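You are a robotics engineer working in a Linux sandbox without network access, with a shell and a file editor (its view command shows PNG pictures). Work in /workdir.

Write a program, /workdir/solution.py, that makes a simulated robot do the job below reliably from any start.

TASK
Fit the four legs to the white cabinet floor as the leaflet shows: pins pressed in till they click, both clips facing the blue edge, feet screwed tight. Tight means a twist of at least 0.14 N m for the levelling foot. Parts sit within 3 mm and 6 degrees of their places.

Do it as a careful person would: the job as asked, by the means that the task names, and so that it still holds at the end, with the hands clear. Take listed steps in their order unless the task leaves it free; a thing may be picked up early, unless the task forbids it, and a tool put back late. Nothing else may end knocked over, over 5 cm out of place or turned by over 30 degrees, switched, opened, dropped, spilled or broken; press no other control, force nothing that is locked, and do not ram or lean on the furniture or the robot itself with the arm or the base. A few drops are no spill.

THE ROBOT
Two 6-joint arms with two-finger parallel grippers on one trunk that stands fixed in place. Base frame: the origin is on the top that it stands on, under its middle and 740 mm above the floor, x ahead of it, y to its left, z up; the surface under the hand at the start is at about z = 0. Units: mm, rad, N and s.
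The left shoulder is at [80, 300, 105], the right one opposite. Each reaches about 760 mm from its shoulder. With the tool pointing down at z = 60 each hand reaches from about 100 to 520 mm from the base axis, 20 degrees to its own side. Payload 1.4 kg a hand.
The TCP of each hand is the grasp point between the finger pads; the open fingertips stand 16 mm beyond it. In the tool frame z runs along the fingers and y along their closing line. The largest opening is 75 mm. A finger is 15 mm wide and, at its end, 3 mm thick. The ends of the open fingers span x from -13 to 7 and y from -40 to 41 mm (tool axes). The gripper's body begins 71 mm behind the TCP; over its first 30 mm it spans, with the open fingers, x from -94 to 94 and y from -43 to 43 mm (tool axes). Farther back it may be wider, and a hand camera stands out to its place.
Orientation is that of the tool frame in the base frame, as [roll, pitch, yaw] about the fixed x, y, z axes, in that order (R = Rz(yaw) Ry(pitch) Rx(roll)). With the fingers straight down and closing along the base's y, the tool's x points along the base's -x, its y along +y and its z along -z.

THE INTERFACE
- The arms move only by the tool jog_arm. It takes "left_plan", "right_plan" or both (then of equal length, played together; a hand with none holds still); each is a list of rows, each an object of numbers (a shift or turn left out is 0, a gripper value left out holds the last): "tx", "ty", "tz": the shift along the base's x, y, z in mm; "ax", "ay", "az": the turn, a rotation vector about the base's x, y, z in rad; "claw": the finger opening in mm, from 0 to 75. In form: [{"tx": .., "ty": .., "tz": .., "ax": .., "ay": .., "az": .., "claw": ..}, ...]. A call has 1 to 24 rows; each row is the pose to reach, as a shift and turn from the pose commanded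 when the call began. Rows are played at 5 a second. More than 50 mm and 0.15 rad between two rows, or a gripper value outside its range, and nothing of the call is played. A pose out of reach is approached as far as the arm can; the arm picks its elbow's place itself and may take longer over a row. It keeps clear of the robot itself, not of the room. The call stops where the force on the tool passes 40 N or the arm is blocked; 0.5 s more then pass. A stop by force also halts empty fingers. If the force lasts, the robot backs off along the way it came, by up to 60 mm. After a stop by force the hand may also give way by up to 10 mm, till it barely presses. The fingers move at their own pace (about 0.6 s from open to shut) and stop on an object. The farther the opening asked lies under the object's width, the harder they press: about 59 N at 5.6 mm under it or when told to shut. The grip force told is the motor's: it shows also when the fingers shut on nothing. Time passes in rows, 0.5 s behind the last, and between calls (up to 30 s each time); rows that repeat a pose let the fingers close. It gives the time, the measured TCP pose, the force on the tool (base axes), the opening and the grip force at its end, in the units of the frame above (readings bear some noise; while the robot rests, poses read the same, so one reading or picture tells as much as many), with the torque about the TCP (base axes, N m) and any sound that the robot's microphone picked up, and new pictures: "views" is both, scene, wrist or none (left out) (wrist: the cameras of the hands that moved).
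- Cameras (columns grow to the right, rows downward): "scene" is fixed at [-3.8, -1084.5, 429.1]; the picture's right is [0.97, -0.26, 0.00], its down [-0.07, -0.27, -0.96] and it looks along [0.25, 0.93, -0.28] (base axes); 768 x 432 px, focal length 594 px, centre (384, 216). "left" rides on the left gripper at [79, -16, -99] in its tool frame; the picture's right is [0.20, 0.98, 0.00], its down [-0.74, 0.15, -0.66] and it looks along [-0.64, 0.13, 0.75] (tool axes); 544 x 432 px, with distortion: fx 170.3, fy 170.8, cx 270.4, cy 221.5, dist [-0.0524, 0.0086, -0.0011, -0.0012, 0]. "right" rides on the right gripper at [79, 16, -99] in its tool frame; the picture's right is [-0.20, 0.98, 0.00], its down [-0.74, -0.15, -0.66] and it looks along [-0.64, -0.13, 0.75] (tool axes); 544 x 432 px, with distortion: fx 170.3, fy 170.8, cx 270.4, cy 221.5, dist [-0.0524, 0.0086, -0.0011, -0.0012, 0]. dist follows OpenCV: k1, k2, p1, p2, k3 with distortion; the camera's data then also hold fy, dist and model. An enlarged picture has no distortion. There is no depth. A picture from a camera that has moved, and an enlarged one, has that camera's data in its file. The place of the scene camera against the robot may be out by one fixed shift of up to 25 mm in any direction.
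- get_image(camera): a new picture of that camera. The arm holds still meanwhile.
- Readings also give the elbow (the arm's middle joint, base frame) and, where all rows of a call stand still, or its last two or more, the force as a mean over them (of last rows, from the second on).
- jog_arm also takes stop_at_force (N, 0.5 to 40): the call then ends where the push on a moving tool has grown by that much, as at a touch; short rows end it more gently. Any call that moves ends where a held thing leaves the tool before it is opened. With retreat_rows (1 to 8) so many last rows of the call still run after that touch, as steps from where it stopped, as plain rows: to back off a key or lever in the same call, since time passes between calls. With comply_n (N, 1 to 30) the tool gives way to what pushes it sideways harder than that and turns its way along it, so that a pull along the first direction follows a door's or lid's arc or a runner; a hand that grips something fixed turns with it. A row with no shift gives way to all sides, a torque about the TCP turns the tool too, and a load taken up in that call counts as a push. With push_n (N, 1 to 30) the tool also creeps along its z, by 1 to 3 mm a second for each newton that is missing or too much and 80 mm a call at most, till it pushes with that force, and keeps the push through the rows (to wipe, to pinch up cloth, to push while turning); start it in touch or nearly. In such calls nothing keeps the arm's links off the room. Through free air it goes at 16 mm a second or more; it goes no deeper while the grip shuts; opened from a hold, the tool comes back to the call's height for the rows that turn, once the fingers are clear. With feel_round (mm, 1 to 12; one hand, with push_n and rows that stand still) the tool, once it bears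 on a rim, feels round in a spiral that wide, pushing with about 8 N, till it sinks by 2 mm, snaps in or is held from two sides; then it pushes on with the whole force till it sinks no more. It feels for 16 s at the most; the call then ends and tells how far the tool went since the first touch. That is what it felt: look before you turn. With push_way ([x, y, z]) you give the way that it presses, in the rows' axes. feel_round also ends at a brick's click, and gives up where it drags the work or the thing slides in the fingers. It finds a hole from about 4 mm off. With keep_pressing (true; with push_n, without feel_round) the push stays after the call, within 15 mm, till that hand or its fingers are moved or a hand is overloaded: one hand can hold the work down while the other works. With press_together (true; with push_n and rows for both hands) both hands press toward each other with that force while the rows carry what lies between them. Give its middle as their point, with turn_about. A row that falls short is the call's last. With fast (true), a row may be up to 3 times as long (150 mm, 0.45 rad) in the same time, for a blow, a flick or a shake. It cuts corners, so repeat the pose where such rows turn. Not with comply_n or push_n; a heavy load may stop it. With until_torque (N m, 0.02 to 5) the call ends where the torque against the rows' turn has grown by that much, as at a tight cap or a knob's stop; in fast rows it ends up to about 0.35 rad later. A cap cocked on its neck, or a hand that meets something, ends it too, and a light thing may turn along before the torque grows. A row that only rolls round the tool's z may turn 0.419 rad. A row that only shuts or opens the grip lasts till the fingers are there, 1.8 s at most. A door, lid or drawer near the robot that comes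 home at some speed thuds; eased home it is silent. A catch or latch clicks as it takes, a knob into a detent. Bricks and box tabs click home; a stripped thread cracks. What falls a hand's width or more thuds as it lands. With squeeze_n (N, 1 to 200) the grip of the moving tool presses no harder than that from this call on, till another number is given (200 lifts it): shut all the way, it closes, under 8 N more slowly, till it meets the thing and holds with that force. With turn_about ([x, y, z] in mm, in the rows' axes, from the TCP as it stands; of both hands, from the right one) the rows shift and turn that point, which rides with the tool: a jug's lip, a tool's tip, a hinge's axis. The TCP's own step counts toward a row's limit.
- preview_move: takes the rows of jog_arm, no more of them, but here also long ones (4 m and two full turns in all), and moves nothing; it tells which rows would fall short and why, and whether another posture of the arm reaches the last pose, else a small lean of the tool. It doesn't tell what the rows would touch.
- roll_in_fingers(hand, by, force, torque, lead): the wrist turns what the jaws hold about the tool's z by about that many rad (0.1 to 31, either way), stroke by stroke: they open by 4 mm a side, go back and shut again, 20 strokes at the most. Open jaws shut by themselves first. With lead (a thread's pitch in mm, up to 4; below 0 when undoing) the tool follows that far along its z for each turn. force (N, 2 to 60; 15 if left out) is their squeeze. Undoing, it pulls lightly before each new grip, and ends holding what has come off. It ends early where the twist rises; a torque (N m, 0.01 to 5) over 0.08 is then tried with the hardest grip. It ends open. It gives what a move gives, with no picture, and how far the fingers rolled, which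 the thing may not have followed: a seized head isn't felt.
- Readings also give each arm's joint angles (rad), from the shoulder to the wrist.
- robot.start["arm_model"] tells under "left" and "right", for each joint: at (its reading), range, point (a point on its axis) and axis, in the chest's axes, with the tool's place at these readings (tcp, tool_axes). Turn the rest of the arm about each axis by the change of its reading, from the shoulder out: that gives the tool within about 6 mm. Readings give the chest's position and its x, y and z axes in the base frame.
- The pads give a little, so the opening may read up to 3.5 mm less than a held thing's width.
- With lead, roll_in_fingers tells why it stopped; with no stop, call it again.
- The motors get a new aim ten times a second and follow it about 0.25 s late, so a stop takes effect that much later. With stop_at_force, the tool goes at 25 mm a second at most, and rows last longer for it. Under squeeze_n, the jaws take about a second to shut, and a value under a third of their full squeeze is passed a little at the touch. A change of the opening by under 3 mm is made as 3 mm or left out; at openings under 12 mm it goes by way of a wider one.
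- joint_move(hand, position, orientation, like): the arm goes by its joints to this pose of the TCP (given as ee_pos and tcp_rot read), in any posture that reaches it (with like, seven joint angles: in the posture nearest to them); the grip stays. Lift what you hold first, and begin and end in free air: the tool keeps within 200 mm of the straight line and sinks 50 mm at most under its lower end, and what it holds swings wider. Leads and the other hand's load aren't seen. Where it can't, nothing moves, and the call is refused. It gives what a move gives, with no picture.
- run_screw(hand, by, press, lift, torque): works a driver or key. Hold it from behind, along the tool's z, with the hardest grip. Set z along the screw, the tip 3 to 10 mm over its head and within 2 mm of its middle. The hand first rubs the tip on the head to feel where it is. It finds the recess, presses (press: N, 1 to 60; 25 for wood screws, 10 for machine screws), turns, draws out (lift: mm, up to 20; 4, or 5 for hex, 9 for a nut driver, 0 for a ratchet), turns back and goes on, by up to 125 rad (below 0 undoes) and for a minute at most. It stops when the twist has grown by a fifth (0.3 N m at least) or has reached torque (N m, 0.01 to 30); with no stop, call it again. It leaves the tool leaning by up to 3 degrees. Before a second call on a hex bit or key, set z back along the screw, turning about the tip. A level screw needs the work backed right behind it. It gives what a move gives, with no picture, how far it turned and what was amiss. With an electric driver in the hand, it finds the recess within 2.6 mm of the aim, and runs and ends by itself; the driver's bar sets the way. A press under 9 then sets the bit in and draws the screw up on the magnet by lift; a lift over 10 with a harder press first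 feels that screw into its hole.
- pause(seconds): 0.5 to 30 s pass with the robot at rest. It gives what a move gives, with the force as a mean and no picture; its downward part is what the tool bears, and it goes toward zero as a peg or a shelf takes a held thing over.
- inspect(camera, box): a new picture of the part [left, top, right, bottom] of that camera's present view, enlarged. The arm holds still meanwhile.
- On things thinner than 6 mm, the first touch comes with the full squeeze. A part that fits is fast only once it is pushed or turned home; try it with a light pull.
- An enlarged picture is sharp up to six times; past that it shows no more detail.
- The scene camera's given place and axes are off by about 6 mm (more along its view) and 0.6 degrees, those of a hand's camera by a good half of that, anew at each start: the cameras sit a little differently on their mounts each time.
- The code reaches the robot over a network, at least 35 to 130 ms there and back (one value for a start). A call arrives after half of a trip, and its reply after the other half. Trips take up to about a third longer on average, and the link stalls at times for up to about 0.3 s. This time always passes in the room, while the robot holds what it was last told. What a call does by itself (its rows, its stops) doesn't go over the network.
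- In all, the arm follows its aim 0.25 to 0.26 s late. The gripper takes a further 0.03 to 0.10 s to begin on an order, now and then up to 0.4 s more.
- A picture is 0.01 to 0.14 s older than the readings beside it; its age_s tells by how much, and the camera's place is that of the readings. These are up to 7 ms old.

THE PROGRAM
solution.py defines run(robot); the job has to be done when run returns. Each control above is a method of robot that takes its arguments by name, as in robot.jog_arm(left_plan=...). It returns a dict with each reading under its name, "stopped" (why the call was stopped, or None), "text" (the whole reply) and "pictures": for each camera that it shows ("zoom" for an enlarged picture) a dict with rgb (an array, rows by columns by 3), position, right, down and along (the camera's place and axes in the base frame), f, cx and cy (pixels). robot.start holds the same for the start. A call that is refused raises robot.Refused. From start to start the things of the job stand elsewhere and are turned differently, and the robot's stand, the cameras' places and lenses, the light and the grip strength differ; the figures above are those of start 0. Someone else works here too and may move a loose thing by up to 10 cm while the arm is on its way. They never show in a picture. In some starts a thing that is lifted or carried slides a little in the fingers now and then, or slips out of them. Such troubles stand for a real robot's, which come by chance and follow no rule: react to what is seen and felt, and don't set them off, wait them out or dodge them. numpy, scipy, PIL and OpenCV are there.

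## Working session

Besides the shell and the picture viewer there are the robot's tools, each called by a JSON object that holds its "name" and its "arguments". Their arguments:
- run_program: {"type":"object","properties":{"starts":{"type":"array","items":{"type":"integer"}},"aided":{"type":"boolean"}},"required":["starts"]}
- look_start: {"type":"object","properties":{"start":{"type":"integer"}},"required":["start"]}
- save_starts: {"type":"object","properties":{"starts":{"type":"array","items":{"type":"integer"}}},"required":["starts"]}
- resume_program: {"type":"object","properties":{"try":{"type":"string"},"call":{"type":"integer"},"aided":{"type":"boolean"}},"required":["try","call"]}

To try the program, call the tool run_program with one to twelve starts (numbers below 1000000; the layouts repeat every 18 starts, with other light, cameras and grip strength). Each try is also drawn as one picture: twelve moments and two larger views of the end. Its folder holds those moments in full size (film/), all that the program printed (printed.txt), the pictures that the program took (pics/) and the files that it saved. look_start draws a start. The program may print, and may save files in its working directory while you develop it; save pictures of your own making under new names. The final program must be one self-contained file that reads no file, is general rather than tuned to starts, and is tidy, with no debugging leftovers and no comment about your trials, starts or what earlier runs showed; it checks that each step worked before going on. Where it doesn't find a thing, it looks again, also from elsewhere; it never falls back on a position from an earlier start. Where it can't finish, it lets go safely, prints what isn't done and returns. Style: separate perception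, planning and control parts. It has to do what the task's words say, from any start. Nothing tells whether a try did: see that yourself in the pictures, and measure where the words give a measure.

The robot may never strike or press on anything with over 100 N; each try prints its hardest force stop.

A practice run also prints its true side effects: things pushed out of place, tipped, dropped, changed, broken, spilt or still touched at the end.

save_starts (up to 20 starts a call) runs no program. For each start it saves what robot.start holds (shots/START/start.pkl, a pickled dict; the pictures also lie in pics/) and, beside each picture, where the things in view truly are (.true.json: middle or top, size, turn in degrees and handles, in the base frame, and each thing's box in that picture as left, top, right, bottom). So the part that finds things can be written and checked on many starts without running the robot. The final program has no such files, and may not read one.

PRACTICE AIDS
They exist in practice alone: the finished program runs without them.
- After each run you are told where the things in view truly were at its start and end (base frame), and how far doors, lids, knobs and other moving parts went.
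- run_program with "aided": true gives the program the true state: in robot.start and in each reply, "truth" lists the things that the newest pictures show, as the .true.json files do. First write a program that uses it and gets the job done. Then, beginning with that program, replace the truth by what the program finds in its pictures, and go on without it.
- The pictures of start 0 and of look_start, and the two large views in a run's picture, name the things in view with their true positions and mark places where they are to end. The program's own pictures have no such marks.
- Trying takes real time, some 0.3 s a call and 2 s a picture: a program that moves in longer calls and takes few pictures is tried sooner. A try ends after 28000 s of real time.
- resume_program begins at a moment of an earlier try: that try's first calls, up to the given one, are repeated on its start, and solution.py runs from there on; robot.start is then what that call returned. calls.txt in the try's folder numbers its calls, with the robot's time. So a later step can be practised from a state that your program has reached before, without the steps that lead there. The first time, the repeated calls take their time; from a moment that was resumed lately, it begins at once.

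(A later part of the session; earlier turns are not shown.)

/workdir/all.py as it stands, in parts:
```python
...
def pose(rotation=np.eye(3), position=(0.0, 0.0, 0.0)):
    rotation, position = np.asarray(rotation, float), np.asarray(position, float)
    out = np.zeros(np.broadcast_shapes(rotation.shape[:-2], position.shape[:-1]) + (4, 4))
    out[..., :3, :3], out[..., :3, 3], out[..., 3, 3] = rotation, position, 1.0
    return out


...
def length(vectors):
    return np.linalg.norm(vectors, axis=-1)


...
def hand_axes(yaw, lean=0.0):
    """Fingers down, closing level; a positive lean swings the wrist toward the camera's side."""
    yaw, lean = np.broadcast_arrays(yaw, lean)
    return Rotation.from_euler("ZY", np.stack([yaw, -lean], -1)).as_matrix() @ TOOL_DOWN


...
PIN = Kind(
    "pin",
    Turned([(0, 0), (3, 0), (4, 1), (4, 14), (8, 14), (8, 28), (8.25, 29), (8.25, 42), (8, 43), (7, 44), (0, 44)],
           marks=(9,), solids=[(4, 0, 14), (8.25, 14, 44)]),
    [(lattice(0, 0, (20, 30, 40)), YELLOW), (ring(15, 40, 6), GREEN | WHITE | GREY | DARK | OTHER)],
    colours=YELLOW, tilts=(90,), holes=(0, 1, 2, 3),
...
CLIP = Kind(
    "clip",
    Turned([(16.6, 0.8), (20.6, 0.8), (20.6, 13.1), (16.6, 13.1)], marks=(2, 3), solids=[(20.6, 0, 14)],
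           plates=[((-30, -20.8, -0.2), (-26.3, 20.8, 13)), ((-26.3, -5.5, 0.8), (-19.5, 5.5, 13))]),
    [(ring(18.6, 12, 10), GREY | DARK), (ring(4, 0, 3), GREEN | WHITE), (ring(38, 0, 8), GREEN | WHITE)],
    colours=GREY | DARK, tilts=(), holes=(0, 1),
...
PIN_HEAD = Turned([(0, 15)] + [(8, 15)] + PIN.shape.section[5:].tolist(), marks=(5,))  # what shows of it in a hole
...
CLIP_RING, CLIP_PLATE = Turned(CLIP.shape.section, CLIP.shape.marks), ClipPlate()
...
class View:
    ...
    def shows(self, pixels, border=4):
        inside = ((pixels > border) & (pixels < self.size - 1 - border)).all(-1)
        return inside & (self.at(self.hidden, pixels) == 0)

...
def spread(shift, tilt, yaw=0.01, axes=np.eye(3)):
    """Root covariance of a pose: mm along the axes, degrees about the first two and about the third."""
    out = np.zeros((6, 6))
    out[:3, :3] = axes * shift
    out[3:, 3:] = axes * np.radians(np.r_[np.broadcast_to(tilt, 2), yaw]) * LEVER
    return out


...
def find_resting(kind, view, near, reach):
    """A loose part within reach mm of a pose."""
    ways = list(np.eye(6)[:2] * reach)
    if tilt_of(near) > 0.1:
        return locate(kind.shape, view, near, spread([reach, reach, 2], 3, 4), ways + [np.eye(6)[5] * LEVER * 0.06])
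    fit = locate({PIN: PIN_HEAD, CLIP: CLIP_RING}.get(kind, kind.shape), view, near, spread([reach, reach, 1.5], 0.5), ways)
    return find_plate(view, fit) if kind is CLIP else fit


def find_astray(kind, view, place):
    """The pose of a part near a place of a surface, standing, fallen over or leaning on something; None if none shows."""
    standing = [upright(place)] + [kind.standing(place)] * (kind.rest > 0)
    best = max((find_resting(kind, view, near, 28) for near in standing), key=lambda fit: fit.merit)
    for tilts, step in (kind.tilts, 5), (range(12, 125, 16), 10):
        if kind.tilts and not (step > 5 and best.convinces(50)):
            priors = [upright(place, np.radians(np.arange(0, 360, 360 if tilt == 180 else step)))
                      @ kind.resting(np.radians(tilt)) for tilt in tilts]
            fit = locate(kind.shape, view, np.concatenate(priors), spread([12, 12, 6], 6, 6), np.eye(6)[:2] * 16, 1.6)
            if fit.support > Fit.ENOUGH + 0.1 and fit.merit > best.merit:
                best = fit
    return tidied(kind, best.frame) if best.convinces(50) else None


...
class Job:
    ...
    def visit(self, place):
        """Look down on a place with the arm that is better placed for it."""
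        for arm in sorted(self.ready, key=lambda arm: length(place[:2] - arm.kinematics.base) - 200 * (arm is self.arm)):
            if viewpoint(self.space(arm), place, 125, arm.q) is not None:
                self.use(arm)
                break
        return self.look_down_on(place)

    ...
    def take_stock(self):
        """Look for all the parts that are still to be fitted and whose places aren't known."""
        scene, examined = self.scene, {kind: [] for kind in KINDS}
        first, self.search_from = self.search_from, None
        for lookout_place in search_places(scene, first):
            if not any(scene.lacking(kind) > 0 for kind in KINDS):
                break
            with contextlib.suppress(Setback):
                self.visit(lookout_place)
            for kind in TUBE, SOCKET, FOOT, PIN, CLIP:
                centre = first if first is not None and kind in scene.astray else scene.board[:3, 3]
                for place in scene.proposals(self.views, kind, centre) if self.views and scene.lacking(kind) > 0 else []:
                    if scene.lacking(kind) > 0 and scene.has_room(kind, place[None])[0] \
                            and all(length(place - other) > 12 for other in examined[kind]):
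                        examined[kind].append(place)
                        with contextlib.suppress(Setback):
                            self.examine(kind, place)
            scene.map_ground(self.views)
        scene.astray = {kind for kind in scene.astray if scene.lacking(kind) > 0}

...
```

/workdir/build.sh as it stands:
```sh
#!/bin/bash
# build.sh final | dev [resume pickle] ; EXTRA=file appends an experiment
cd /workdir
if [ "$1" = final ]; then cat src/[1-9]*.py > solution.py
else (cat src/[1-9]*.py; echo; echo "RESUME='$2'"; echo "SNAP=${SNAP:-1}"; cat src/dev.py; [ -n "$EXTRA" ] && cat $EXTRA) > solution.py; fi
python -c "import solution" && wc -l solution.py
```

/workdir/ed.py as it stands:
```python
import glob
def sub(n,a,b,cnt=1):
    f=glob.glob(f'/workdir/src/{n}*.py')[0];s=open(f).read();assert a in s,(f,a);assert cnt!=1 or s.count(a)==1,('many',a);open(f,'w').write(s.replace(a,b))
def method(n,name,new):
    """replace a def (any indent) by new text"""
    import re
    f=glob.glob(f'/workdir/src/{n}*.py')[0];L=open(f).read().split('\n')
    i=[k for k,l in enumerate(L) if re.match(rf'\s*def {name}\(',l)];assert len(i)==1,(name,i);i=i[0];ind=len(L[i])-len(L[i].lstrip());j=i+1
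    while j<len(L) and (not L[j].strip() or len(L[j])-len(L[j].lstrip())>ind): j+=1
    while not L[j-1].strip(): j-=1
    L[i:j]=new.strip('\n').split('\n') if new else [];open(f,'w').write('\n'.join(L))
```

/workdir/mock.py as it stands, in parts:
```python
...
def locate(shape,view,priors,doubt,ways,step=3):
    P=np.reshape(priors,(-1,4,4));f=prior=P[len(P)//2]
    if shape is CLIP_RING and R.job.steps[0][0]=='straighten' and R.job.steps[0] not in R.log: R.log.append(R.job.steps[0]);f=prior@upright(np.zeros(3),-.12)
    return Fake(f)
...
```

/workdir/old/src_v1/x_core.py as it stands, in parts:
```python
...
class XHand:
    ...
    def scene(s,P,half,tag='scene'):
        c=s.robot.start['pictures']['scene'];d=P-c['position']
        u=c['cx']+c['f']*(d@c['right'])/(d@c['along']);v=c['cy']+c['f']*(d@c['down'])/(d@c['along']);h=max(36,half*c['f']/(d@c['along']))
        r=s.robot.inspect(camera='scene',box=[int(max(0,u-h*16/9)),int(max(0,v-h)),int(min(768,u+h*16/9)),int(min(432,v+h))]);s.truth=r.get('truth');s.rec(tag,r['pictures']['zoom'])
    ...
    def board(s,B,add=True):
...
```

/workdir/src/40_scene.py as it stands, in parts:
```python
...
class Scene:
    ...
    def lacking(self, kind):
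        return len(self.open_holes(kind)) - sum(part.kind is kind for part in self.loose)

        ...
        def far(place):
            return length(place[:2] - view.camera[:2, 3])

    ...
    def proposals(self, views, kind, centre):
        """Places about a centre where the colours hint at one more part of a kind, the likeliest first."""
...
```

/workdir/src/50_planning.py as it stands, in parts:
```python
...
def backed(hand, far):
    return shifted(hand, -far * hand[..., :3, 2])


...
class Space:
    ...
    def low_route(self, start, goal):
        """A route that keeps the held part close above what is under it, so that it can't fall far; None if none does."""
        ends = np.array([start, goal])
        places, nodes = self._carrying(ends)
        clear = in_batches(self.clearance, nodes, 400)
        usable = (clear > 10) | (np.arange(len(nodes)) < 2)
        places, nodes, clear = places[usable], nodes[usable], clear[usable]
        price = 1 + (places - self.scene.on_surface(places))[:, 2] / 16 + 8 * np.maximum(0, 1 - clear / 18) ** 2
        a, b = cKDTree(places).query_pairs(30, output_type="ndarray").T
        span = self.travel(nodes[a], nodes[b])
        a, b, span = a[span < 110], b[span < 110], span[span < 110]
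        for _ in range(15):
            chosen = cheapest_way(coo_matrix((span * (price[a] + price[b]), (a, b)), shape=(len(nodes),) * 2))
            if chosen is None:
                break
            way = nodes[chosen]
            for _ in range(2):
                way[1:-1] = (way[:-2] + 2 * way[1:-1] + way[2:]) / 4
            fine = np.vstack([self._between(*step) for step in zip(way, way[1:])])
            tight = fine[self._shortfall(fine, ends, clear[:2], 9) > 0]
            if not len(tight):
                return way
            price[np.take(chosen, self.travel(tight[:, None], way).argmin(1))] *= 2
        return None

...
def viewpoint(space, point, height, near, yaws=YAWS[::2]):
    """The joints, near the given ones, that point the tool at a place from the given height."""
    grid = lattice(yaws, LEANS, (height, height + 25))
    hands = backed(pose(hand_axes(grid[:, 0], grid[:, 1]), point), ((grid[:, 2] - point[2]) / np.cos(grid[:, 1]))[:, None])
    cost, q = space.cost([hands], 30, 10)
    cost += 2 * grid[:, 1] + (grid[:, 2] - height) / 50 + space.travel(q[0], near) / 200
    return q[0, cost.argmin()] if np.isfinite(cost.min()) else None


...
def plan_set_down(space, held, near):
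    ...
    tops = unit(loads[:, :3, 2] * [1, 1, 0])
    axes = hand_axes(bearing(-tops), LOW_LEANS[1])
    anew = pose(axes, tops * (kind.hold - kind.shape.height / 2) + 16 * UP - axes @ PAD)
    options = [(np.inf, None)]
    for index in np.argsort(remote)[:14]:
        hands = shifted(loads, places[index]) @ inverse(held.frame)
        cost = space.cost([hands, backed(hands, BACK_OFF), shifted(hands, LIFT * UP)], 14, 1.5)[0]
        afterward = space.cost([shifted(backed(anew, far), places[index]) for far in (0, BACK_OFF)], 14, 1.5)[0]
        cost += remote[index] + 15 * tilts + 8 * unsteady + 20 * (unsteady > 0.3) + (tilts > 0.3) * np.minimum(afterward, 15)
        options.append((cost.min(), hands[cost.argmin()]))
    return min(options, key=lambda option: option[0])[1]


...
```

```bash
cd /workdir && cat > p12.py <<'EOF'
from ed import *
sub('30','''    fit = locate({PIN: PIN_HEAD, CLIP: CLIP_RING}.get(kind, kind.shape), view, near, spread([reach, reach, 1.5], 0.5), ways)
''','''    shape = {PIN: PIN_HEAD, CLIP: CLIP_RING}.get(kind, kind.shape)
    fit = locate(shape, view, near, spread([reach, reach, 1.5], 0.5), ways)
''')
sub('30','''"""The pose of a part near a place of a surface, standing, fallen over or leaning on something; None if none shows."""''','''"""The pose of a part near a place, standing, fallen over or leaning on something; None if none shows."""''')
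sub('50','''"""A route that keeps the held part close above what is under it, so that it can't fall far; None if none does."""''','''"""A route that keeps the held part close above what is under it, so that it can't fall far; or None."""''')
sub('50','''    hands = backed(pose(hand_axes(grid[:, 0], grid[:, 1]), point), ((grid[:, 2] - point[2]) / np.cos(grid[:, 1]))[:, None])
''','''    far = (grid[:, 2] - point[2]) / np.cos(grid[:, 1])
    hands = backed(pose(hand_axes(grid[:, 0], grid[:, 1]), point), far[:, None])
''')
sub('50','''        cost += remote[index] + 15 * tilts + 8 * unsteady + 20 * (unsteady > 0.3) + (tilts > 0.3) * np.minimum(afterward, 15)
''','''        cost += remote[index] + 15 * tilts + 8 * unsteady + 20 * (unsteady > 0.3)
        cost += (tilts > 0.3) * np.minimum(afterward, 15)
''')
sub('70','''        for arm in sorted(self.ready, key=lambda arm: length(place[:2] - arm.kinematics.base) - 200 * (arm is self.arm)):
''','''        far = {arm: length(place[:2] - arm.kinematics.base) - 200 * (arm is self.arm) for arm in self.ready}
        for arm in sorted(far, key=far.get):
''')
sub('70','''                centre = first if first is not None and kind in scene.astray else scene.board[:3, 3]
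                for place in scene.proposals(self.views, kind, centre) if self.views and scene.lacking(kind) > 0 else []:
''','''                if not self.views or scene.lacking(kind) <= 0:
                    continue
                centre = first if first is not None and kind in scene.astray else scene.board[:3, 3]
                for place in scene.proposals(self.views, kind, centre):
''')
EOF
python p12.py; awk 'length>120{print FILENAME": "FNR": "length}' src/[1-9]*.py; OMP_NUM_THREADS=1 python mock.py 5 | tail -3 | cut -c1-200; ./build.sh dev
```

```text
5: lacking [0, 0, 0, 0, 0] l0 l0 l0 l0 l10 r0 l0 r0 l0 l20 l0 l0 l15 r0 l20 [l sweep180 lean0] r20 [r sweep130 lean15] r20 [l sweep180 lean0] r10 [r sweep180 lean0] [r drag0] [r drag0] [l drag0] [l dr
calls 637 sim 1068 cpu 74
2399 solution.py
```

{"name": "run_program", "arguments": {"starts": [360,362,363,365,367,368,369,371,372,373,375,376], "aided": true}}

```text
start 360: the program ran to its end; ended at 1332 s after 793 calls; force stops 0; side effects: none; picture: runs/030_start360/film.png
truly, at the start (base frame, mm): cabinet floor middle [307.0, 57.0, 9.0], turned -90.0 degrees; leg tube middle [371.0, 272.0, 40.0], turned -110.0 degrees; toe kick clip middle [258.0, -152.0, 7.0], turned -82.0 degrees; leg socket middle [214.0, 330.0, 18.0], turned -75.0 degrees; leg tube middle [362.0, 368.0, 40.0], turned -80.0 degrees; toe kick clip middle [253.0, -272.0, 7.0], turned -98.0 degrees; leg socket middle [287.0, 235.0, 18.0], turned -92.0 degrees; leg tube middle [430.0, 234.0, 40.0], turned -117.0 degrees; leg socket middle [292.0, 356.0, 18.0], turned -94.0 degrees; leg tube middle [423.0, 324.0, 40.0], turned -96.0 degrees; locking pin middle [195.0, -116.0, 27.0], turned -90.0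 degrees; levelling foot middle [346.0, -141.0, 19.0], turned -110.0 degrees; locking pin middle [195.0, -162.0, 27.0], turned -90.0 degrees; levelling foot middle [346.0, -265.0, 19.0], turned -90.0 degrees; locking pin middle [195.0, -208.0, 27.0], turned -90.0 degrees; levelling foot middle [422.0, -142.0, 19.0], turned -90.0 degrees
truly, at the end (base frame, mm): cabinet floor middle [307.0, 57.0, 9.0], turned -90.0 degrees; leg socket middle [223.0, 142.0, 25.0], turned -86.0 degrees; leg tube middle [224.0, -27.0, 63.0], turned -73.0 degrees; toe kick clip middle [218.0, 143.0, 49.0], turned -89.0 degrees; leg socket middle [223.0, -27.0, 25.0], turned -86.0 degrees; leg tube middle [223.0, 142.0, 63.0], turned -154.0 degrees; toe kick clip middle [219.0, -27.0, 49.0], turned -89.0 degrees; leg socket middle [394.0, 141.0, 25.0], turned -57.0 degrees; leg tube middle [393.0, -28.0, 63.0], turned 159.0 degrees; leg socket middle [393.0, -28.0, 25.0], turned -114.0 degrees; leg tube middle [393.0, 141.0, 63.0], turned -21.0 degrees; levelling foot middle [393.0, 141.0, 98.0], turned -73.0 degrees; levelling foot middle [224.0, -27.0, 98.0], turned -45.0 degrees; levelling foot middle [223.0, 142.0, 98.0], turned -49.0 degrees; levelling foot middle [393.0, -28.0, 98.0], turned -123.0 degrees; red pipe middle [205.0, -363.0, 41.0], turned -90.0 degrees
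All four legs are fitted.

start 362: the program ran to its end; ended at 1266 s after 783 calls; force stops 0; side effects: none; picture: runs/030_start362/film.png
truly, at the start (base frame, mm): cabinet floor middle [292.0, 420.0, 9.0], turned -89.0 degrees; leg socket middle [59.0, 483.0, 18.0], turned -79.0 degrees; leg tube middle [315.0, 611.0, 40.0], turned -96.0 degrees; toe kick clip middle [204.0, 227.0, 7.0], turned -90.0 degrees; leg socket middle [43.0, 568.0, 18.0], turned -101.0 degrees; leg tube middle [447.0, 671.0, 40.0], turned -61.0 degrees; toe kick clip middle [218.0, 160.0, 7.0], turned -70.0 degrees; leg socket middle [246.0, 626.0, 18.0], turned -94.0 degrees; leg tube middle [388.0, 597.0, 40.0], turned -93.0 degrees; leg socket middle [177.0, 704.0, 18.0], turned -91.0 degrees; leg tube middle [352.0, 735.0, 40.0], turned -99.0 degrees; locking pin middle [145.0, 234.0, 27.0], turned -90.0 degrees; levelling foot middle [302.0, 239.0, 19.0], turned -86.0 degrees; locking pin middle [145.0, 188.0, 27.0], turned -90.0 degrees; levelling foot middle [296.0, 158.0, 19.0], turned -107.0 degrees; locking pin middle [145.0, 142.0, 27.0], turned -90.0 degrees
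truly, at the end (base frame, mm): cabinet floor middle [292.0, 420.0, 9.0], turned -89.0 degrees; leg socket middle [210.0, 334.0, 25.0], turned -157.0 degrees; leg tube middle [208.0, 504.0, 63.0], turned -42.0 degrees; toe kick clip middle [207.0, 333.0, 49.0], turned -90.0 degrees; leg socket middle [207.0, 504.0, 25.0], turned -171.0 degrees; leg tube middle [379.0, 336.0, 63.0], turned 128.0 degrees; toe kick clip middle [203.0, 504.0, 49.0], turned -89.0 degrees; leg socket middle [377.0, 507.0, 25.0], turned -130.0 degrees; leg tube middle [377.0, 507.0, 63.0], turned -167.0 degrees; leg socket middle [379.0, 337.0, 25.0], turned -166.0 degrees; leg tube middle [211.0, 333.0, 63.0], turned 173.0 degrees; levelling foot middle [208.0, 504.0, 98.0], turned -153.0 degrees; levelling foot middle [211.0, 333.0, 98.0], turned -115.0 degrees; levelling foot middle [379.0, 336.0, 98.0], turned 143.0 degrees; levelling foot middle [377.0, 507.0, 98.0], turned -91.0 degrees; cabinet leg leaflet middle [546.0, 410.0, 133.0], turned -90.0 degrees
All four legs are fitted.

start 363: the program ran to its end; ended at 1158 s after 719 calls; force stops 0; side effects: none; picture: runs/030_start363/film.png
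truly, at the start (base frame, mm): cabinet floor middle [315.0, 376.0, 9.0], turned -90.0 degrees; leg socket middle [120.0, 520.0, 18.0], turned -104.0 degrees; leg tube middle [373.0, 572.0, 40.0], turned -69.0 degrees; toe kick clip middle [285.0, 158.0, 7.0], turned -72.0 degrees; leg socket middle [218.0, 617.0, 18.0], turned -82.0 degrees; leg tube middle [376.0, 638.0, 40.0], turned -113.0 degrees; toe kick clip middle [268.0, 28.0, 7.0], turned -69.0 degrees; leg socket middle [293.0, 563.0, 18.0], turned -91.0 degrees; leg tube middle [430.0, 564.0, 40.0], turned -68.0 degrees; leg socket middle [302.0, 656.0, 18.0], turned -70.0 degrees; leg tube middle [497.0, 670.0, 40.0], turned -120.0 degrees; locking pin middle [195.0, 184.0, 27.0], turned -90.0 degrees; levelling foot middle [359.0, 185.0, 19.0], turned -90.0 degrees; locking pin middle [195.0, 138.0, 27.0], turned -90.0 degrees; levelling foot middle [343.0, 28.0, 19.0], turned -99.0 degrees; locking pin middle [195.0, 92.0, 27.0], turned -90.0 degrees
truly, at the end (base frame, mm): cabinet floor middle [315.0, 376.0, 9.0], turned -90.0 degrees; leg socket middle [231.0, 290.0, 25.0], turned 176.0 degrees; leg tube middle [231.0, 290.0, 63.0], turned 134.0 degrees; toe kick clip middle [228.0, 459.0, 49.0], turned -87.0 degrees; leg socket middle [231.0, 460.0, 25.0], turned -122.0 degrees; leg tube middle [232.0, 460.0, 63.0], turned -152.0 degrees; toe kick clip middle [225.0, 289.0, 49.0], turned -88.0 degrees; leg socket middle [401.0, 291.0, 25.0], turned -176.0 degrees; leg tube middle [400.0, 461.0, 63.0], turned -87.0 degrees; leg socket middle [401.0, 461.0, 25.0], turned -30.0 degrees; leg tube middle [401.0, 290.0, 63.0], turned 175.0 degrees; levelling foot middle [232.0, 460.0, 98.0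], turned -50.0 degrees; levelling foot middle [231.0, 290.0, 98.0], turned -27.0 degrees; levelling foot middle [401.0, 290.0, 98.0], turned -81.0 degrees; levelling foot middle [400.0, 461.0, 98.0], turned -17.0 degrees; knurled nut middle [210.0, -135.0, 12.0], turned -90.0 degrees
All four legs are fitted.

start 365: the program ran to its end; ended at 1378 s after 799 calls; force stops 0; side effects: none; picture: runs/030_start365/film.png
truly, at the start (base frame, mm): cabinet floor middle [273.0, 64.0, 9.0], turned -87.0 degrees; leg socket middle [181.0, 268.0, 18.0], turned -93.0 degrees; leg tube middle [383.0, 278.0, 40.0], turned -82.0 degrees; toe kick clip middle [272.0, -148.0, 7.0], turned -84.0 degrees; leg socket middle [208.0, 358.0, 18.0], turned -61.0 degrees; leg tube middle [379.0, 338.0, 40.0], turned -98.0 degrees; toe kick clip middle [318.0, -274.0, 7.0], turned -107.0 degrees; leg socket middle [301.0, 266.0, 18.0], turned -104.0 degrees; leg tube middle [444.0, 282.0, 40.0], turned -101.0 degrees; leg socket middle [298.0, 348.0, 18.0], turned -97.0 degrees; leg tube middle [435.0, 371.0, 40.0], turned -78.0 degrees; locking pin middle [195.0, -116.0, 27.0], turned -90.0 degrees; levelling foot middle [359.0, -126.0, 19.0], turned -89.0 degrees; locking pin middle [195.0, -162.0, 27.0], turned -90.0 degrees; levelling foot middle [348.0, -198.0, 19.0], turned -92.0 degrees; locking pin middle [195.0, -208.0, 27.0], turned -90.0 degrees
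truly, at the end (base frame, mm): cabinet floor middle [272.0, 64.0, 9.0], turned -87.0 degrees; leg socket middle [184.0, 144.0, 25.0], turned 178.0 degrees; leg tube middle [195.0, -26.0, 63.0], turned 127.0 degrees; toe kick clip middle [180.0, 143.0, 49.0], turned -87.0 degrees; leg socket middle [194.0, -26.0, 25.0], turned -116.0 degrees; leg tube middle [185.0, 143.0, 63.0], turned -34.0 degrees; toe kick clip middle [190.0, -27.0, 49.0], turned -88.0 degrees; leg socket middle [364.0, -15.0, 25.0], turned -173.0 degrees; leg tube middle [364.0, -16.0, 63.0], turned 149.0 degrees; leg socket middle [353.0, 154.0, 25.0], turned -42.0 degrees; leg tube middle [352.0, 153.0, 63.0], turned 142.0 degrees; levelling foot middle [352.0, 153.0, 98.0], turned -101.0 degrees; levelling foot middle [195.0, -26.0, 98.0], turned 7.0 degrees; levelling foot middle [364.0, -16.0, 98.0], turned -156.0 degrees; levelling foot middle [185.0, 143.0, 98.0], turned 125.0 degrees; red pipe middle [205.0, -363.0, 41.0], turned -90.0 degrees
All four legs are fitted.

start 367: the program ran to its end; ended at 1177 s after 700 calls; force stops 0; side effects: none; picture: runs/030_start367/film.png
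truly, at the start (base frame, mm): cabinet floor middle [316.0, 260.0, 9.0], turned -90.0 degrees; leg socket middle [143.0, 445.0, 18.0], turned -72.0 degrees; leg tube middle [380.0, 450.0, 40.0], turned -105.0 degrees; toe kick clip middle [257.0, 38.0, 7.0], turned -88.0 degrees; leg socket middle [221.0, 500.0, 18.0], turned -95.0 degrees; leg tube middle [372.0, 539.0, 40.0], turned -77.0 degrees; toe kick clip middle [256.0, -56.0, 7.0], turned -88.0 degrees; leg socket middle [292.0, 470.0, 18.0], turned -86.0 degrees; leg tube middle [436.0, 445.0, 40.0], turned -92.0 degrees; leg socket middle [291.0, 560.0, 18.0], turned -92.0 degrees; leg tube middle [544.0, 467.0, 40.0], turned -53.0 degrees; locking pin middle [195.0, 84.0, 27.0], turned -90.0 degrees; levelling foot middle [345.0, 77.0, 19.0], turned -92.0 degrees; locking pin middle [195.0, 38.0, 27.0], turned -90.0 degrees; levelling foot middle [348.0, -18.0, 19.0], turned -101.0 degrees; locking pin middle [195.0, -8.0, 27.0], turned -90.0 degrees
truly, at the end (base frame, mm): cabinet floor middle [316.0, 260.0, 9.0], turned -91.0 degrees; leg socket middle [231.0, 176.0, 25.0], turned -178.0 degrees; leg tube middle [232.0, 176.0, 63.0], turned 170.0 degrees; toe kick clip middle [229.0, 345.0, 49.0], turned -89.0 degrees; leg socket middle [233.0, 345.0, 25.0], turned -130.0 degrees; leg tube middle [233.0, 345.0, 63.0], turned -34.0 degrees; toe kick clip middle [227.0, 175.0, 49.0], turned -87.0 degrees; leg socket middle [401.0, 174.0, 25.0], turned 133.0 degrees; leg tube middle [402.0, 343.0, 63.0], turned -169.0 degrees; leg socket middle [402.0, 344.0, 25.0], turned -65.0 degrees; leg tube middle [401.0, 173.0, 63.0], turned -168.0 degrees; levelling foot middle [233.0, 345.0, 98.0],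 turned -39.0 degrees; levelling foot middle [232.0, 176.0, 98.0], turned -108.0 degrees; levelling foot middle [402.0, 343.0, 98.0], turned -38.0 degrees; levelling foot middle [401.0, 173.0, 98.0], turned -149.0 degrees; knurled nut middle [210.0, -235.0, 12.0], turned -90.0 degrees
All four legs are fitted.

start 368: the program ran to its end; ended at 1172 s after 739 calls; force stops 0; side effects: none; picture: runs/030_start368/film.png
truly, at the start (base frame, mm): cabinet floor middle [313.0, 369.0, 9.0], turned -89.0 degrees; leg socket middle [91.0, 520.0, 18.0], turned -81.0 degrees; leg tube middle [366.0, 569.0, 40.0], turned -82.0 degrees; toe kick clip middle [276.0, 189.0, 7.0], turned -98.0 degrees; leg socket middle [108.0, 600.0, 18.0], turned -90.0 degrees; leg tube middle [378.0, 651.0, 40.0], turned -75.0 degrees; toe kick clip middle [275.0, 44.0, 7.0], turned -84.0 degrees; leg socket middle [231.0, 568.0, 18.0], turned -105.0 degrees; leg tube middle [484.0, 563.0, 40.0], turned -106.0 degrees; leg socket middle [296.0, 670.0, 18.0], turned -99.0 degrees; leg tube middle [563.0, 578.0, 40.0], turned -103.0 degrees; locking pin middle [195.0, 184.0, 27.0], turned -90.0 degrees; levelling foot middle [356.0, 155.0, 19.0], turned -93.0 degrees; locking pin middle [195.0, 138.0, 27.0], turned -90.0 degrees; levelling foot middle [356.0, 53.0, 19.0], turned -93.0 degrees; locking pin middle [195.0, 92.0, 27.0], turned -90.0 degrees
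truly, at the end (base frame, mm): cabinet floor middle [313.0, 369.0, 9.0], turned -89.0 degrees; leg tube middle [230.0, 452.0, 63.0], turned -33.0 degrees; toe kick clip middle [225.0, 452.0, 49.0], turned -90.0 degrees; leg socket middle [229.0, 453.0, 25.0], turned -123.0 degrees; leg tube middle [232.0, 283.0, 63.0], turned -167.0 degrees; leg socket middle [400.0, 285.0, 25.0], turned -162.0 degrees; leg tube middle [398.0, 454.0, 63.0], turned -129.0 degrees; leg socket middle [398.0, 455.0, 25.0], turned -159.0 degrees; leg tube middle [400.0, 284.0, 63.0], turned -132.0 degrees; levelling foot middle [230.0, 452.0, 98.0], turned -44.0 degrees; levelling foot middle [232.0, 283.0, 98.0], turned -86.0 degrees; levelling foot middle [398.0, 454.0, 98.0], turned -58.0 degrees; levelling foot middle [400.0, 284.0, 98.0], turned -75.0 degrees; knurled nut middle [210.0, -135.0, 12.0], turned -90.0 degrees; knurled nut middle [282.0, -135.0, 12.0], turned -90.0 degrees; knurled nut middle [354.0, -135.0, 12.0], turned -90.0 degrees
All four legs are fitted.

start 369: the program ran to its end; ended at 1421 s after 874 calls; force stops 0; side effects: none; picture: runs/030_start369/film.png
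truly, at the start (base frame, mm): cabinet floor middle [316.0, 162.0, 9.0], turned -98.0 degrees; leg socket middle [150.0, 371.0, 18.0], turned -83.0 degrees; leg tube middle [372.0, 372.0, 40.0], turned -100.0 degrees; toe kick clip middle [265.0, -35.0, 7.0], turned -93.0 degrees; leg socket middle [156.0, 459.0, 18.0], turned -74.0 degrees; leg tube middle [366.0, 463.0, 40.0], turned -83.0 degrees; toe kick clip middle [260.0, -143.0, 7.0], turned -103.0 degrees; leg socket middle [290.0, 367.0, 18.0], turned -82.0 degrees; leg tube middle [452.0, 368.0, 40.0], turned -125.0 degrees; leg socket middle [247.0, 438.0, 18.0], turned -88.0 degrees; leg tube middle [445.0, 468.0, 40.0], turned -74.0 degrees; locking pin middle [195.0, -16.0, 27.0], turned -90.0 degrees; levelling foot middle [343.0, -44.0, 19.0], turned -97.0 degrees; locking pin middle [195.0, -62.0, 27.0], turned -90.0 degrees; levelling foot middle [346.0, -124.0, 19.0], turned -75.0 degrees; locking pin middle [195.0, -108.0, 27.0], turned -90.0 degrees
truly, at the end (base frame, mm): cabinet floor middle [316.0, 162.0, 9.0], turned -98.0 degrees; leg tube middle [222.0, 90.0, 63.0], turned 175.0 degrees; toe kick clip middle [242.0, 258.0, 49.0], turned -98.0 degrees; leg socket middle [246.0, 258.0, 25.0], turned -53.0 degrees; leg tube middle [246.0, 258.0, 63.0], turned -98.0 degrees; leg socket middle [413.0, 234.0, 25.0], turned -44.0 degrees; leg tube middle [413.0, 234.0, 63.0], turned 94.0 degrees; leg socket middle [390.0, 65.0, 25.0], turned 154.0 degrees; leg tube middle [390.0, 65.0, 63.0], turned 123.0 degrees; levelling foot middle [246.0, 258.0, 98.0], turned -76.0 degrees; levelling foot middle [390.0, 65.0, 98.0], turned -161.0 degrees; levelling foot middle [413.0, 234.0, 98.0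], turned -150.0 degrees; levelling foot middle [222.0, 90.0, 98.0], turned -68.0 degrees; knurled nut middle [210.0, -335.0, 12.0], turned -90.0 degrees; knurled nut middle [282.0, -335.0, 12.0], turned -90.0 degrees; red pipe middle [205.0, -263.0, 41.0], turned -90.0 degrees
All four legs are fitted.

start 371: the program ran to its end; ended at 1146 s after 715 calls; force stops 0; side effects: none; picture: runs/030_start371/film.png
truly, at the start (base frame, mm): cabinet floor middle [316.0, 367.0, 9.0], turned -84.0 degrees; leg socket middle [99.0, 484.0, 18.0], turned -115.0 degrees; leg tube middle [357.0, 570.0, 40.0], turned -90.0 degrees; toe kick clip middle [295.0, 167.0, 7.0], turned -99.0 degrees; leg tube middle [370.0, 662.0, 40.0], turned -79.0 degrees; toe kick clip middle [264.0, 32.0, 7.0], turned -82.0 degrees; leg socket middle [262.0, 576.0, 18.0], turned -96.0 degrees; leg tube middle [471.0, 564.0, 40.0], turned -115.0 degrees; leg socket middle [303.0, 656.0, 18.0], turned -89.0 degrees; leg tube middle [549.0, 579.0, 40.0], turned -89.0 degrees; locking pin middle [195.0, 184.0, 27.0], turned -90.0 degrees; levelling foot middle [365.0, 173.0, 19.0], turned -95.0 degrees; locking pin middle [195.0, 138.0, 27.0], turned -90.0 degrees; levelling foot middle [341.0, 77.0, 19.0], turned -107.0 degrees; locking pin middle [195.0, 92.0, 27.0], turned -90.0 degrees; levelling foot middle [440.0, 169.0, 19.0], turned -81.0 degrees
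truly, at the end (base frame, mm): cabinet floor middle [316.0, 367.0, 9.0], turned -84.0 degrees; leg socket middle [242.0, 274.0, 25.0], turned 163.0 degrees; leg tube middle [223.0, 442.0, 63.0], turned 136.0 degrees; toe kick clip middle [219.0, 441.0, 49.0], turned -83.0 degrees; leg socket middle [410.0, 291.0, 25.0], turned -79.0 degrees; leg tube middle [242.0, 274.0, 63.0], turned -155.0 degrees; toe kick clip middle [238.0, 273.0, 49.0], turned -83.0 degrees; leg socket middle [224.0, 442.0, 25.0], turned -127.0 degrees; leg socket middle [393.0, 460.0, 25.0], turned -154.0 degrees; leg tube middle [410.0, 290.0, 63.0], turned -178.0 degrees; levelling foot middle [223.0, 442.0, 98.0], turned -40.0 degrees; levelling foot middle [242.0, 274.0, 98.0], turned -86.0 degrees; levelling foot middle [393.0, 459.0, 98.0], turned -51.0 degrees; levelling foot middle [410.0, 290.0, 98.0], turned -111.0 degrees; knurled nut middle [210.0, -135.0, 12.0], turned -90.0 degrees; knurled nut middle [282.0, -135.0, 12.0], turned -90.0 degrees
All four legs are fitted.

start 372: the program ran to its end; ended at 1135 s after 707 calls; force stops 0; side effects: none; picture: runs/030_start372/film.png
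truly, at the start (base frame, mm): cabinet floor middle [286.0, 256.0, 9.0], turned -91.0 degrees; leg socket middle [170.0, 450.0, 18.0], turned -90.0 degrees; leg tube middle [352.0, 497.0, 40.0], turned -91.0 degrees; toe kick clip middle [274.0, 71.0, 7.0], turned -92.0 degrees; leg socket middle [99.0, 451.0, 18.0], turned -96.0 degrees; leg tube middle [492.0, 447.0, 40.0], turned -100.0 degrees; toe kick clip middle [267.0, -61.0, 7.0], turned -97.0 degrees; leg socket middle [251.0, 449.0, 18.0], turned -107.0 degrees; leg tube middle [433.0, 429.0, 40.0], turned -108.0 degrees; leg socket middle [261.0, 541.0, 18.0], turned -98.0 degrees; leg tube middle [567.0, 469.0, 40.0], turned -71.0 degrees; locking pin middle [195.0, 84.0, 27.0], turned -90.0 degrees; levelling foot middle [359.0, 66.0, 19.0], turned -76.0 degrees; locking pin middle [195.0, 38.0, 27.0], turned -90.0 degrees; levelling foot middle [344.0, -26.0, 19.0], turned -89.0 degrees; locking pin middle [195.0, -8.0, 27.0], turned -90.0 degrees
truly, at the end (base frame, mm): cabinet floor middle [286.0, 256.0, 9.0], turned -91.0 degrees; leg socket middle [204.0, 342.0, 25.0], turned -110.0 degrees; leg tube middle [205.0, 342.0, 63.0], turned 160.0 degrees; toe kick clip middle [201.0, 342.0, 49.0], turned -91.0 degrees; leg socket middle [200.0, 173.0, 25.0], turned -152.0 degrees; leg tube middle [374.0, 338.0, 63.0], turned 112.0 degrees; toe kick clip middle [194.0, 173.0, 49.0], turned -91.0 degrees; leg socket middle [370.0, 168.0, 25.0], turned 155.0 degrees; leg tube middle [199.0, 172.0, 63.0], turned -157.0 degrees; leg socket middle [374.0, 338.0, 25.0], turned -60.0 degrees; leg tube middle [369.0, 168.0, 63.0], turned -66.0 degrees; levelling foot middle [369.0, 168.0, 98.0], turned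 46.0 degrees; levelling foot middle [199.0, 172.0, 98.0], turned -54.0 degrees; levelling foot middle [374.0, 338.0, 98.0], turned 152.0 degrees; levelling foot middle [205.0, 342.0, 98.0], turned -117.0 degrees; knurled nut middle [282.0, -235.0, 12.0], turned -90.0 degrees
All four legs are fitted.

start 373: the program ran to its end; ended at 1336 s after 767 calls; force stops 0; side effects: none; picture: runs/030_start373/film.png
truly, at the start (base frame, mm): cabinet floor middle [288.0, 58.0, 9.0], turned -94.0 degrees; leg socket middle [216.0, 262.0, 18.0], turned -91.0 degrees; leg tube middle [354.0, 266.0, 40.0], turned -88.0 degrees; toe kick clip middle [277.0, -143.0, 7.0], turned -72.0 degrees; leg socket middle [206.0, 353.0, 18.0], turned -81.0 degrees; leg tube middle [367.0, 330.0, 40.0], turned -92.0 degrees; toe kick clip middle [257.0, -241.0, 7.0], turned -96.0 degrees; leg socket middle [289.0, 250.0, 18.0], turned -94.0 degrees; leg tube middle [443.0, 240.0, 40.0], turned -107.0 degrees; leg socket middle [282.0, 356.0, 18.0], turned -83.0 degrees; leg tube middle [440.0, 301.0, 40.0], turned -60.0 degrees; locking pin middle [195.0, -116.0, 27.0], turned -90.0 degrees; levelling foot middle [359.0, -155.0, 19.0], turned -92.0 degrees; locking pin middle [195.0, -162.0, 27.0], turned -90.0 degrees; levelling foot middle [344.0, -244.0, 19.0], turned -74.0 degrees; locking pin middle [195.0, -208.0, 27.0], turned -90.0 degrees
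truly, at the end (base frame, mm): cabinet floor middle [288.0, 58.0, 9.0], turned -94.0 degrees; leg socket middle [211.0, 150.0, 25.0], turned -138.0 degrees; leg tube middle [196.0, -20.0, 63.0], turned -33.0 degrees; toe kick clip middle [205.0, 150.0, 49.0], turned -90.0 degrees; leg socket middle [197.0, -20.0, 25.0], turned -123.0 degrees; leg tube middle [211.0, 150.0, 63.0], turned -156.0 degrees; toe kick clip middle [190.0, -20.0, 49.0], turned -90.0 degrees; leg socket middle [367.0, -33.0, 25.0], turned 74.0 degrees; leg tube middle [379.0, 136.0, 63.0], turned 49.0 degrees; leg socket middle [380.0, 137.0, 25.0], turned -8.0 degrees; leg tube middle [367.0, -33.0, 63.0], turned -104.0 degrees; levelling foot middle [359.0, -155.0, 19.0], turned -92.0 degrees; levelling foot middle [344.0, -244.0, 19.0], turned -74.0 degrees; levelling foot middle [444.0, -157.0, 19.0], turned -95.0 degrees; levelling foot middle [419.0, -269.0, 19.0], turned -97.0 degrees; red pipe middle [205.0, -363.0, 41.0], turned -90.0 degrees
Stopped: no clip is to be found
Not done: fit the clip of leg 1, fit the foot of leg 4, fit the foot of leg 3, fit the foot of leg 2, fit the foot of leg 1, straighten the clip of leg 1, straighten the clip of leg 2

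start 375: the program ran to its end; ended at 1320 s after 835 calls; force stops 0; side effects: none; picture: runs/030_start375/film.png
truly, at the start (base frame, mm): cabinet floor middle [310.0, 263.0, 9.0], turned -98.0 degrees; leg socket middle [222.0, 475.0, 18.0], turned -95.0 degrees; leg tube middle [371.0, 461.0, 40.0], turned -82.0 degrees; toe kick clip middle [276.0, 72.0, 7.0], turned -86.0 degrees; leg socket middle [104.0, 451.0, 18.0], turned -56.0 degrees; leg tube middle [390.0, 535.0, 40.0], turned -88.0 degrees; toe kick clip middle [264.0, -48.0, 7.0], turned -103.0 degrees; leg socket middle [310.0, 462.0, 18.0], turned -87.0 degrees; leg tube middle [442.0, 491.0, 40.0], turned -84.0 degrees; leg socket middle [288.0, 557.0, 18.0], turned -112.0 degrees; leg tube middle [481.0, 572.0, 40.0], turned -62.0 degrees; locking pin middle [195.0, 84.0, 27.0], turned -90.0 degrees; levelling foot middle [349.0, 48.0, 19.0], turned -78.0 degrees; locking pin middle [195.0, 38.0, 27.0], turned -90.0 degrees; levelling foot middle [347.0, -66.0, 19.0], turned -87.0 degrees; locking pin middle [195.0, -8.0, 27.0], turned -90.0 degrees
truly, at the end (base frame, mm): cabinet floor middle [309.0, 263.0, 9.0], turned -98.0 degrees; leg socket middle [238.0, 359.0, 25.0], turned -123.0 degrees; leg tube middle [239.0, 359.0, 63.0], turned -33.0 degrees; toe kick clip middle [235.0, 359.0, 49.0], turned -97.0 degrees; leg socket middle [383.0, 167.0, 25.0], turned 101.0 degrees; leg tube middle [382.0, 167.0, 63.0], turned 157.0 degrees; levelling foot middle [239.0, 359.0, 98.0], turned -55.0 degrees; levelling foot middle [216.0, 190.0, 98.0], turned -73.0 degrees; levelling foot middle [382.0, 167.0, 98.0], turned -127.0 degrees; knurled nut middle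 [282.0, -235.0, 12.0], turned -90.0 degrees; knurled nut middle [354.0, -235.0, 12.0], turned -90.0 degrees; red pipe middle [205.0, -163.0, 41.0], turned -90.0 degrees; blue pipe middle [255.0, -163.0, 41.0], turned -90.0 degrees; red pipe middle [305.0, -163.0, 41.0], turned -90.0 degrees; blue pipe middle [355.0, -163.0, 41.0], turned -90.0 degrees; knurled nut middle [426.0, -235.0, 12.0], turned -90.0 degrees
All four legs are fitted.

start 376: the program ran to its end; ended at 1468 s after 851 calls; force stops 0; side effects: none; picture: runs/030_start376/film.png
truly, at the start (base frame, mm): cabinet floor middle [305.0, 68.0, 9.0], turned -84.0 degrees; leg socket middle [199.0, 274.0, 18.0], turned -91.0 degrees; leg tube middle [361.0, 292.0, 40.0], turned -92.0 degrees; toe kick clip middle [256.0, -144.0, 7.0], turned -87.0 degrees; leg socket middle [199.0, 365.0, 18.0], turned -97.0 degrees; leg tube middle [501.0, 221.0, 40.0], turned -88.0 degrees; toe kick clip middle [276.0, -248.0, 7.0], turned -83.0 degrees; leg socket middle [287.0, 266.0, 18.0], turned -94.0 degrees; leg tube middle [443.0, 280.0, 40.0], turned -91.0 degrees; leg socket middle [295.0, 342.0, 18.0], turned -108.0 degrees; leg tube middle [528.0, 327.0, 40.0], turned -99.0 degrees; locking pin middle [195.0, -116.0, 27.0], turned -90.0 degrees; levelling foot middle [346.0, -155.0, 19.0], turned -89.0 degrees; locking pin middle [195.0, -162.0, 27.0], turned -90.0 degrees; levelling foot middle [348.0, -273.0, 19.0], turned -96.0 degrees; locking pin middle [195.0, -208.0, 27.0], turned -90.0 degrees
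truly, at the end (base frame, mm): cabinet floor middle [307.0, 69.0, 9.0], turned -84.0 degrees; leg socket middle [215.0, 145.0, 25.0], turned -134.0 degrees; leg tube middle [215.0, 145.0, 63.0], turned -154.0 degrees; toe kick clip middle [211.0, 145.0, 49.0], turned -83.0 degrees; leg socket middle [233.0, -25.0, 25.0], turned -79.0 degrees; leg tube middle [402.0, -6.0, 63.0], turned -135.0 degrees; toe kick clip middle [229.0, -26.0, 49.0], turned -84.0 degrees; leg socket middle [402.0, -6.0, 25.0], turned -158.0 degrees; leg tube middle [234.0, -25.0, 63.0], turned 68.0 degrees; leg socket middle [383.0, 163.0, 25.0], turned -30.0 degrees; levelling foot middle [234.0, -25.0, 98.0], turned 164.0 degrees; levelling foot middle [215.0, 145.0, 98.0], turned -39.0 degrees; levelling foot middle [383.0, 163.0, 98.0], turned -89.0 degrees; levelling foot middle [402.0, -6.0, 98.0], turned -92.0 degrees; red pipe middle [205.0, -363.0, 41.0], turned -90.0 degrees; blue pipe middle [255.0, -363.0, 41.0], turned -90.0 degrees
All four legs are fitted.
```

```bash
cd /workdir; grep -n "SETBACK\|STOPPED" runs/030_*/out.txt | cut -c1-170; grep -n "carry_out fit clip 0" runs/030_start373/out.txt
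```

```text
runs/030_start360/out.txt:262:   SETBACK a socket is gone from its place
runs/030_start362/out.txt:171:   SETBACK a socket is gone from its place
runs/030_start368/out.txt:604:   SETBACK a clip is gone from its place
runs/030_start369/out.txt:235:     SETBACK a place can't be looked at
runs/030_start371/out.txt:175:   SETBACK a socket is gone from its place
runs/030_start372/out.txt:253:   SETBACK a socket is gone from its place
runs/030_start373/out.txt:1397:  SETBACK no clip is to be found
runs/030_start375/out.txt:156:     SETBACK a place can't be looked at
runs/030_start375/out.txt:180:     SETBACK a place can't be looked at
runs/030_start375/out.txt:266:     SETBACK a place can't be looked at
runs/030_start375/out.txt:849:   SETBACK a clip is gone from its place
650:carry_out fit clip 0 [c379 t615 r990]
```

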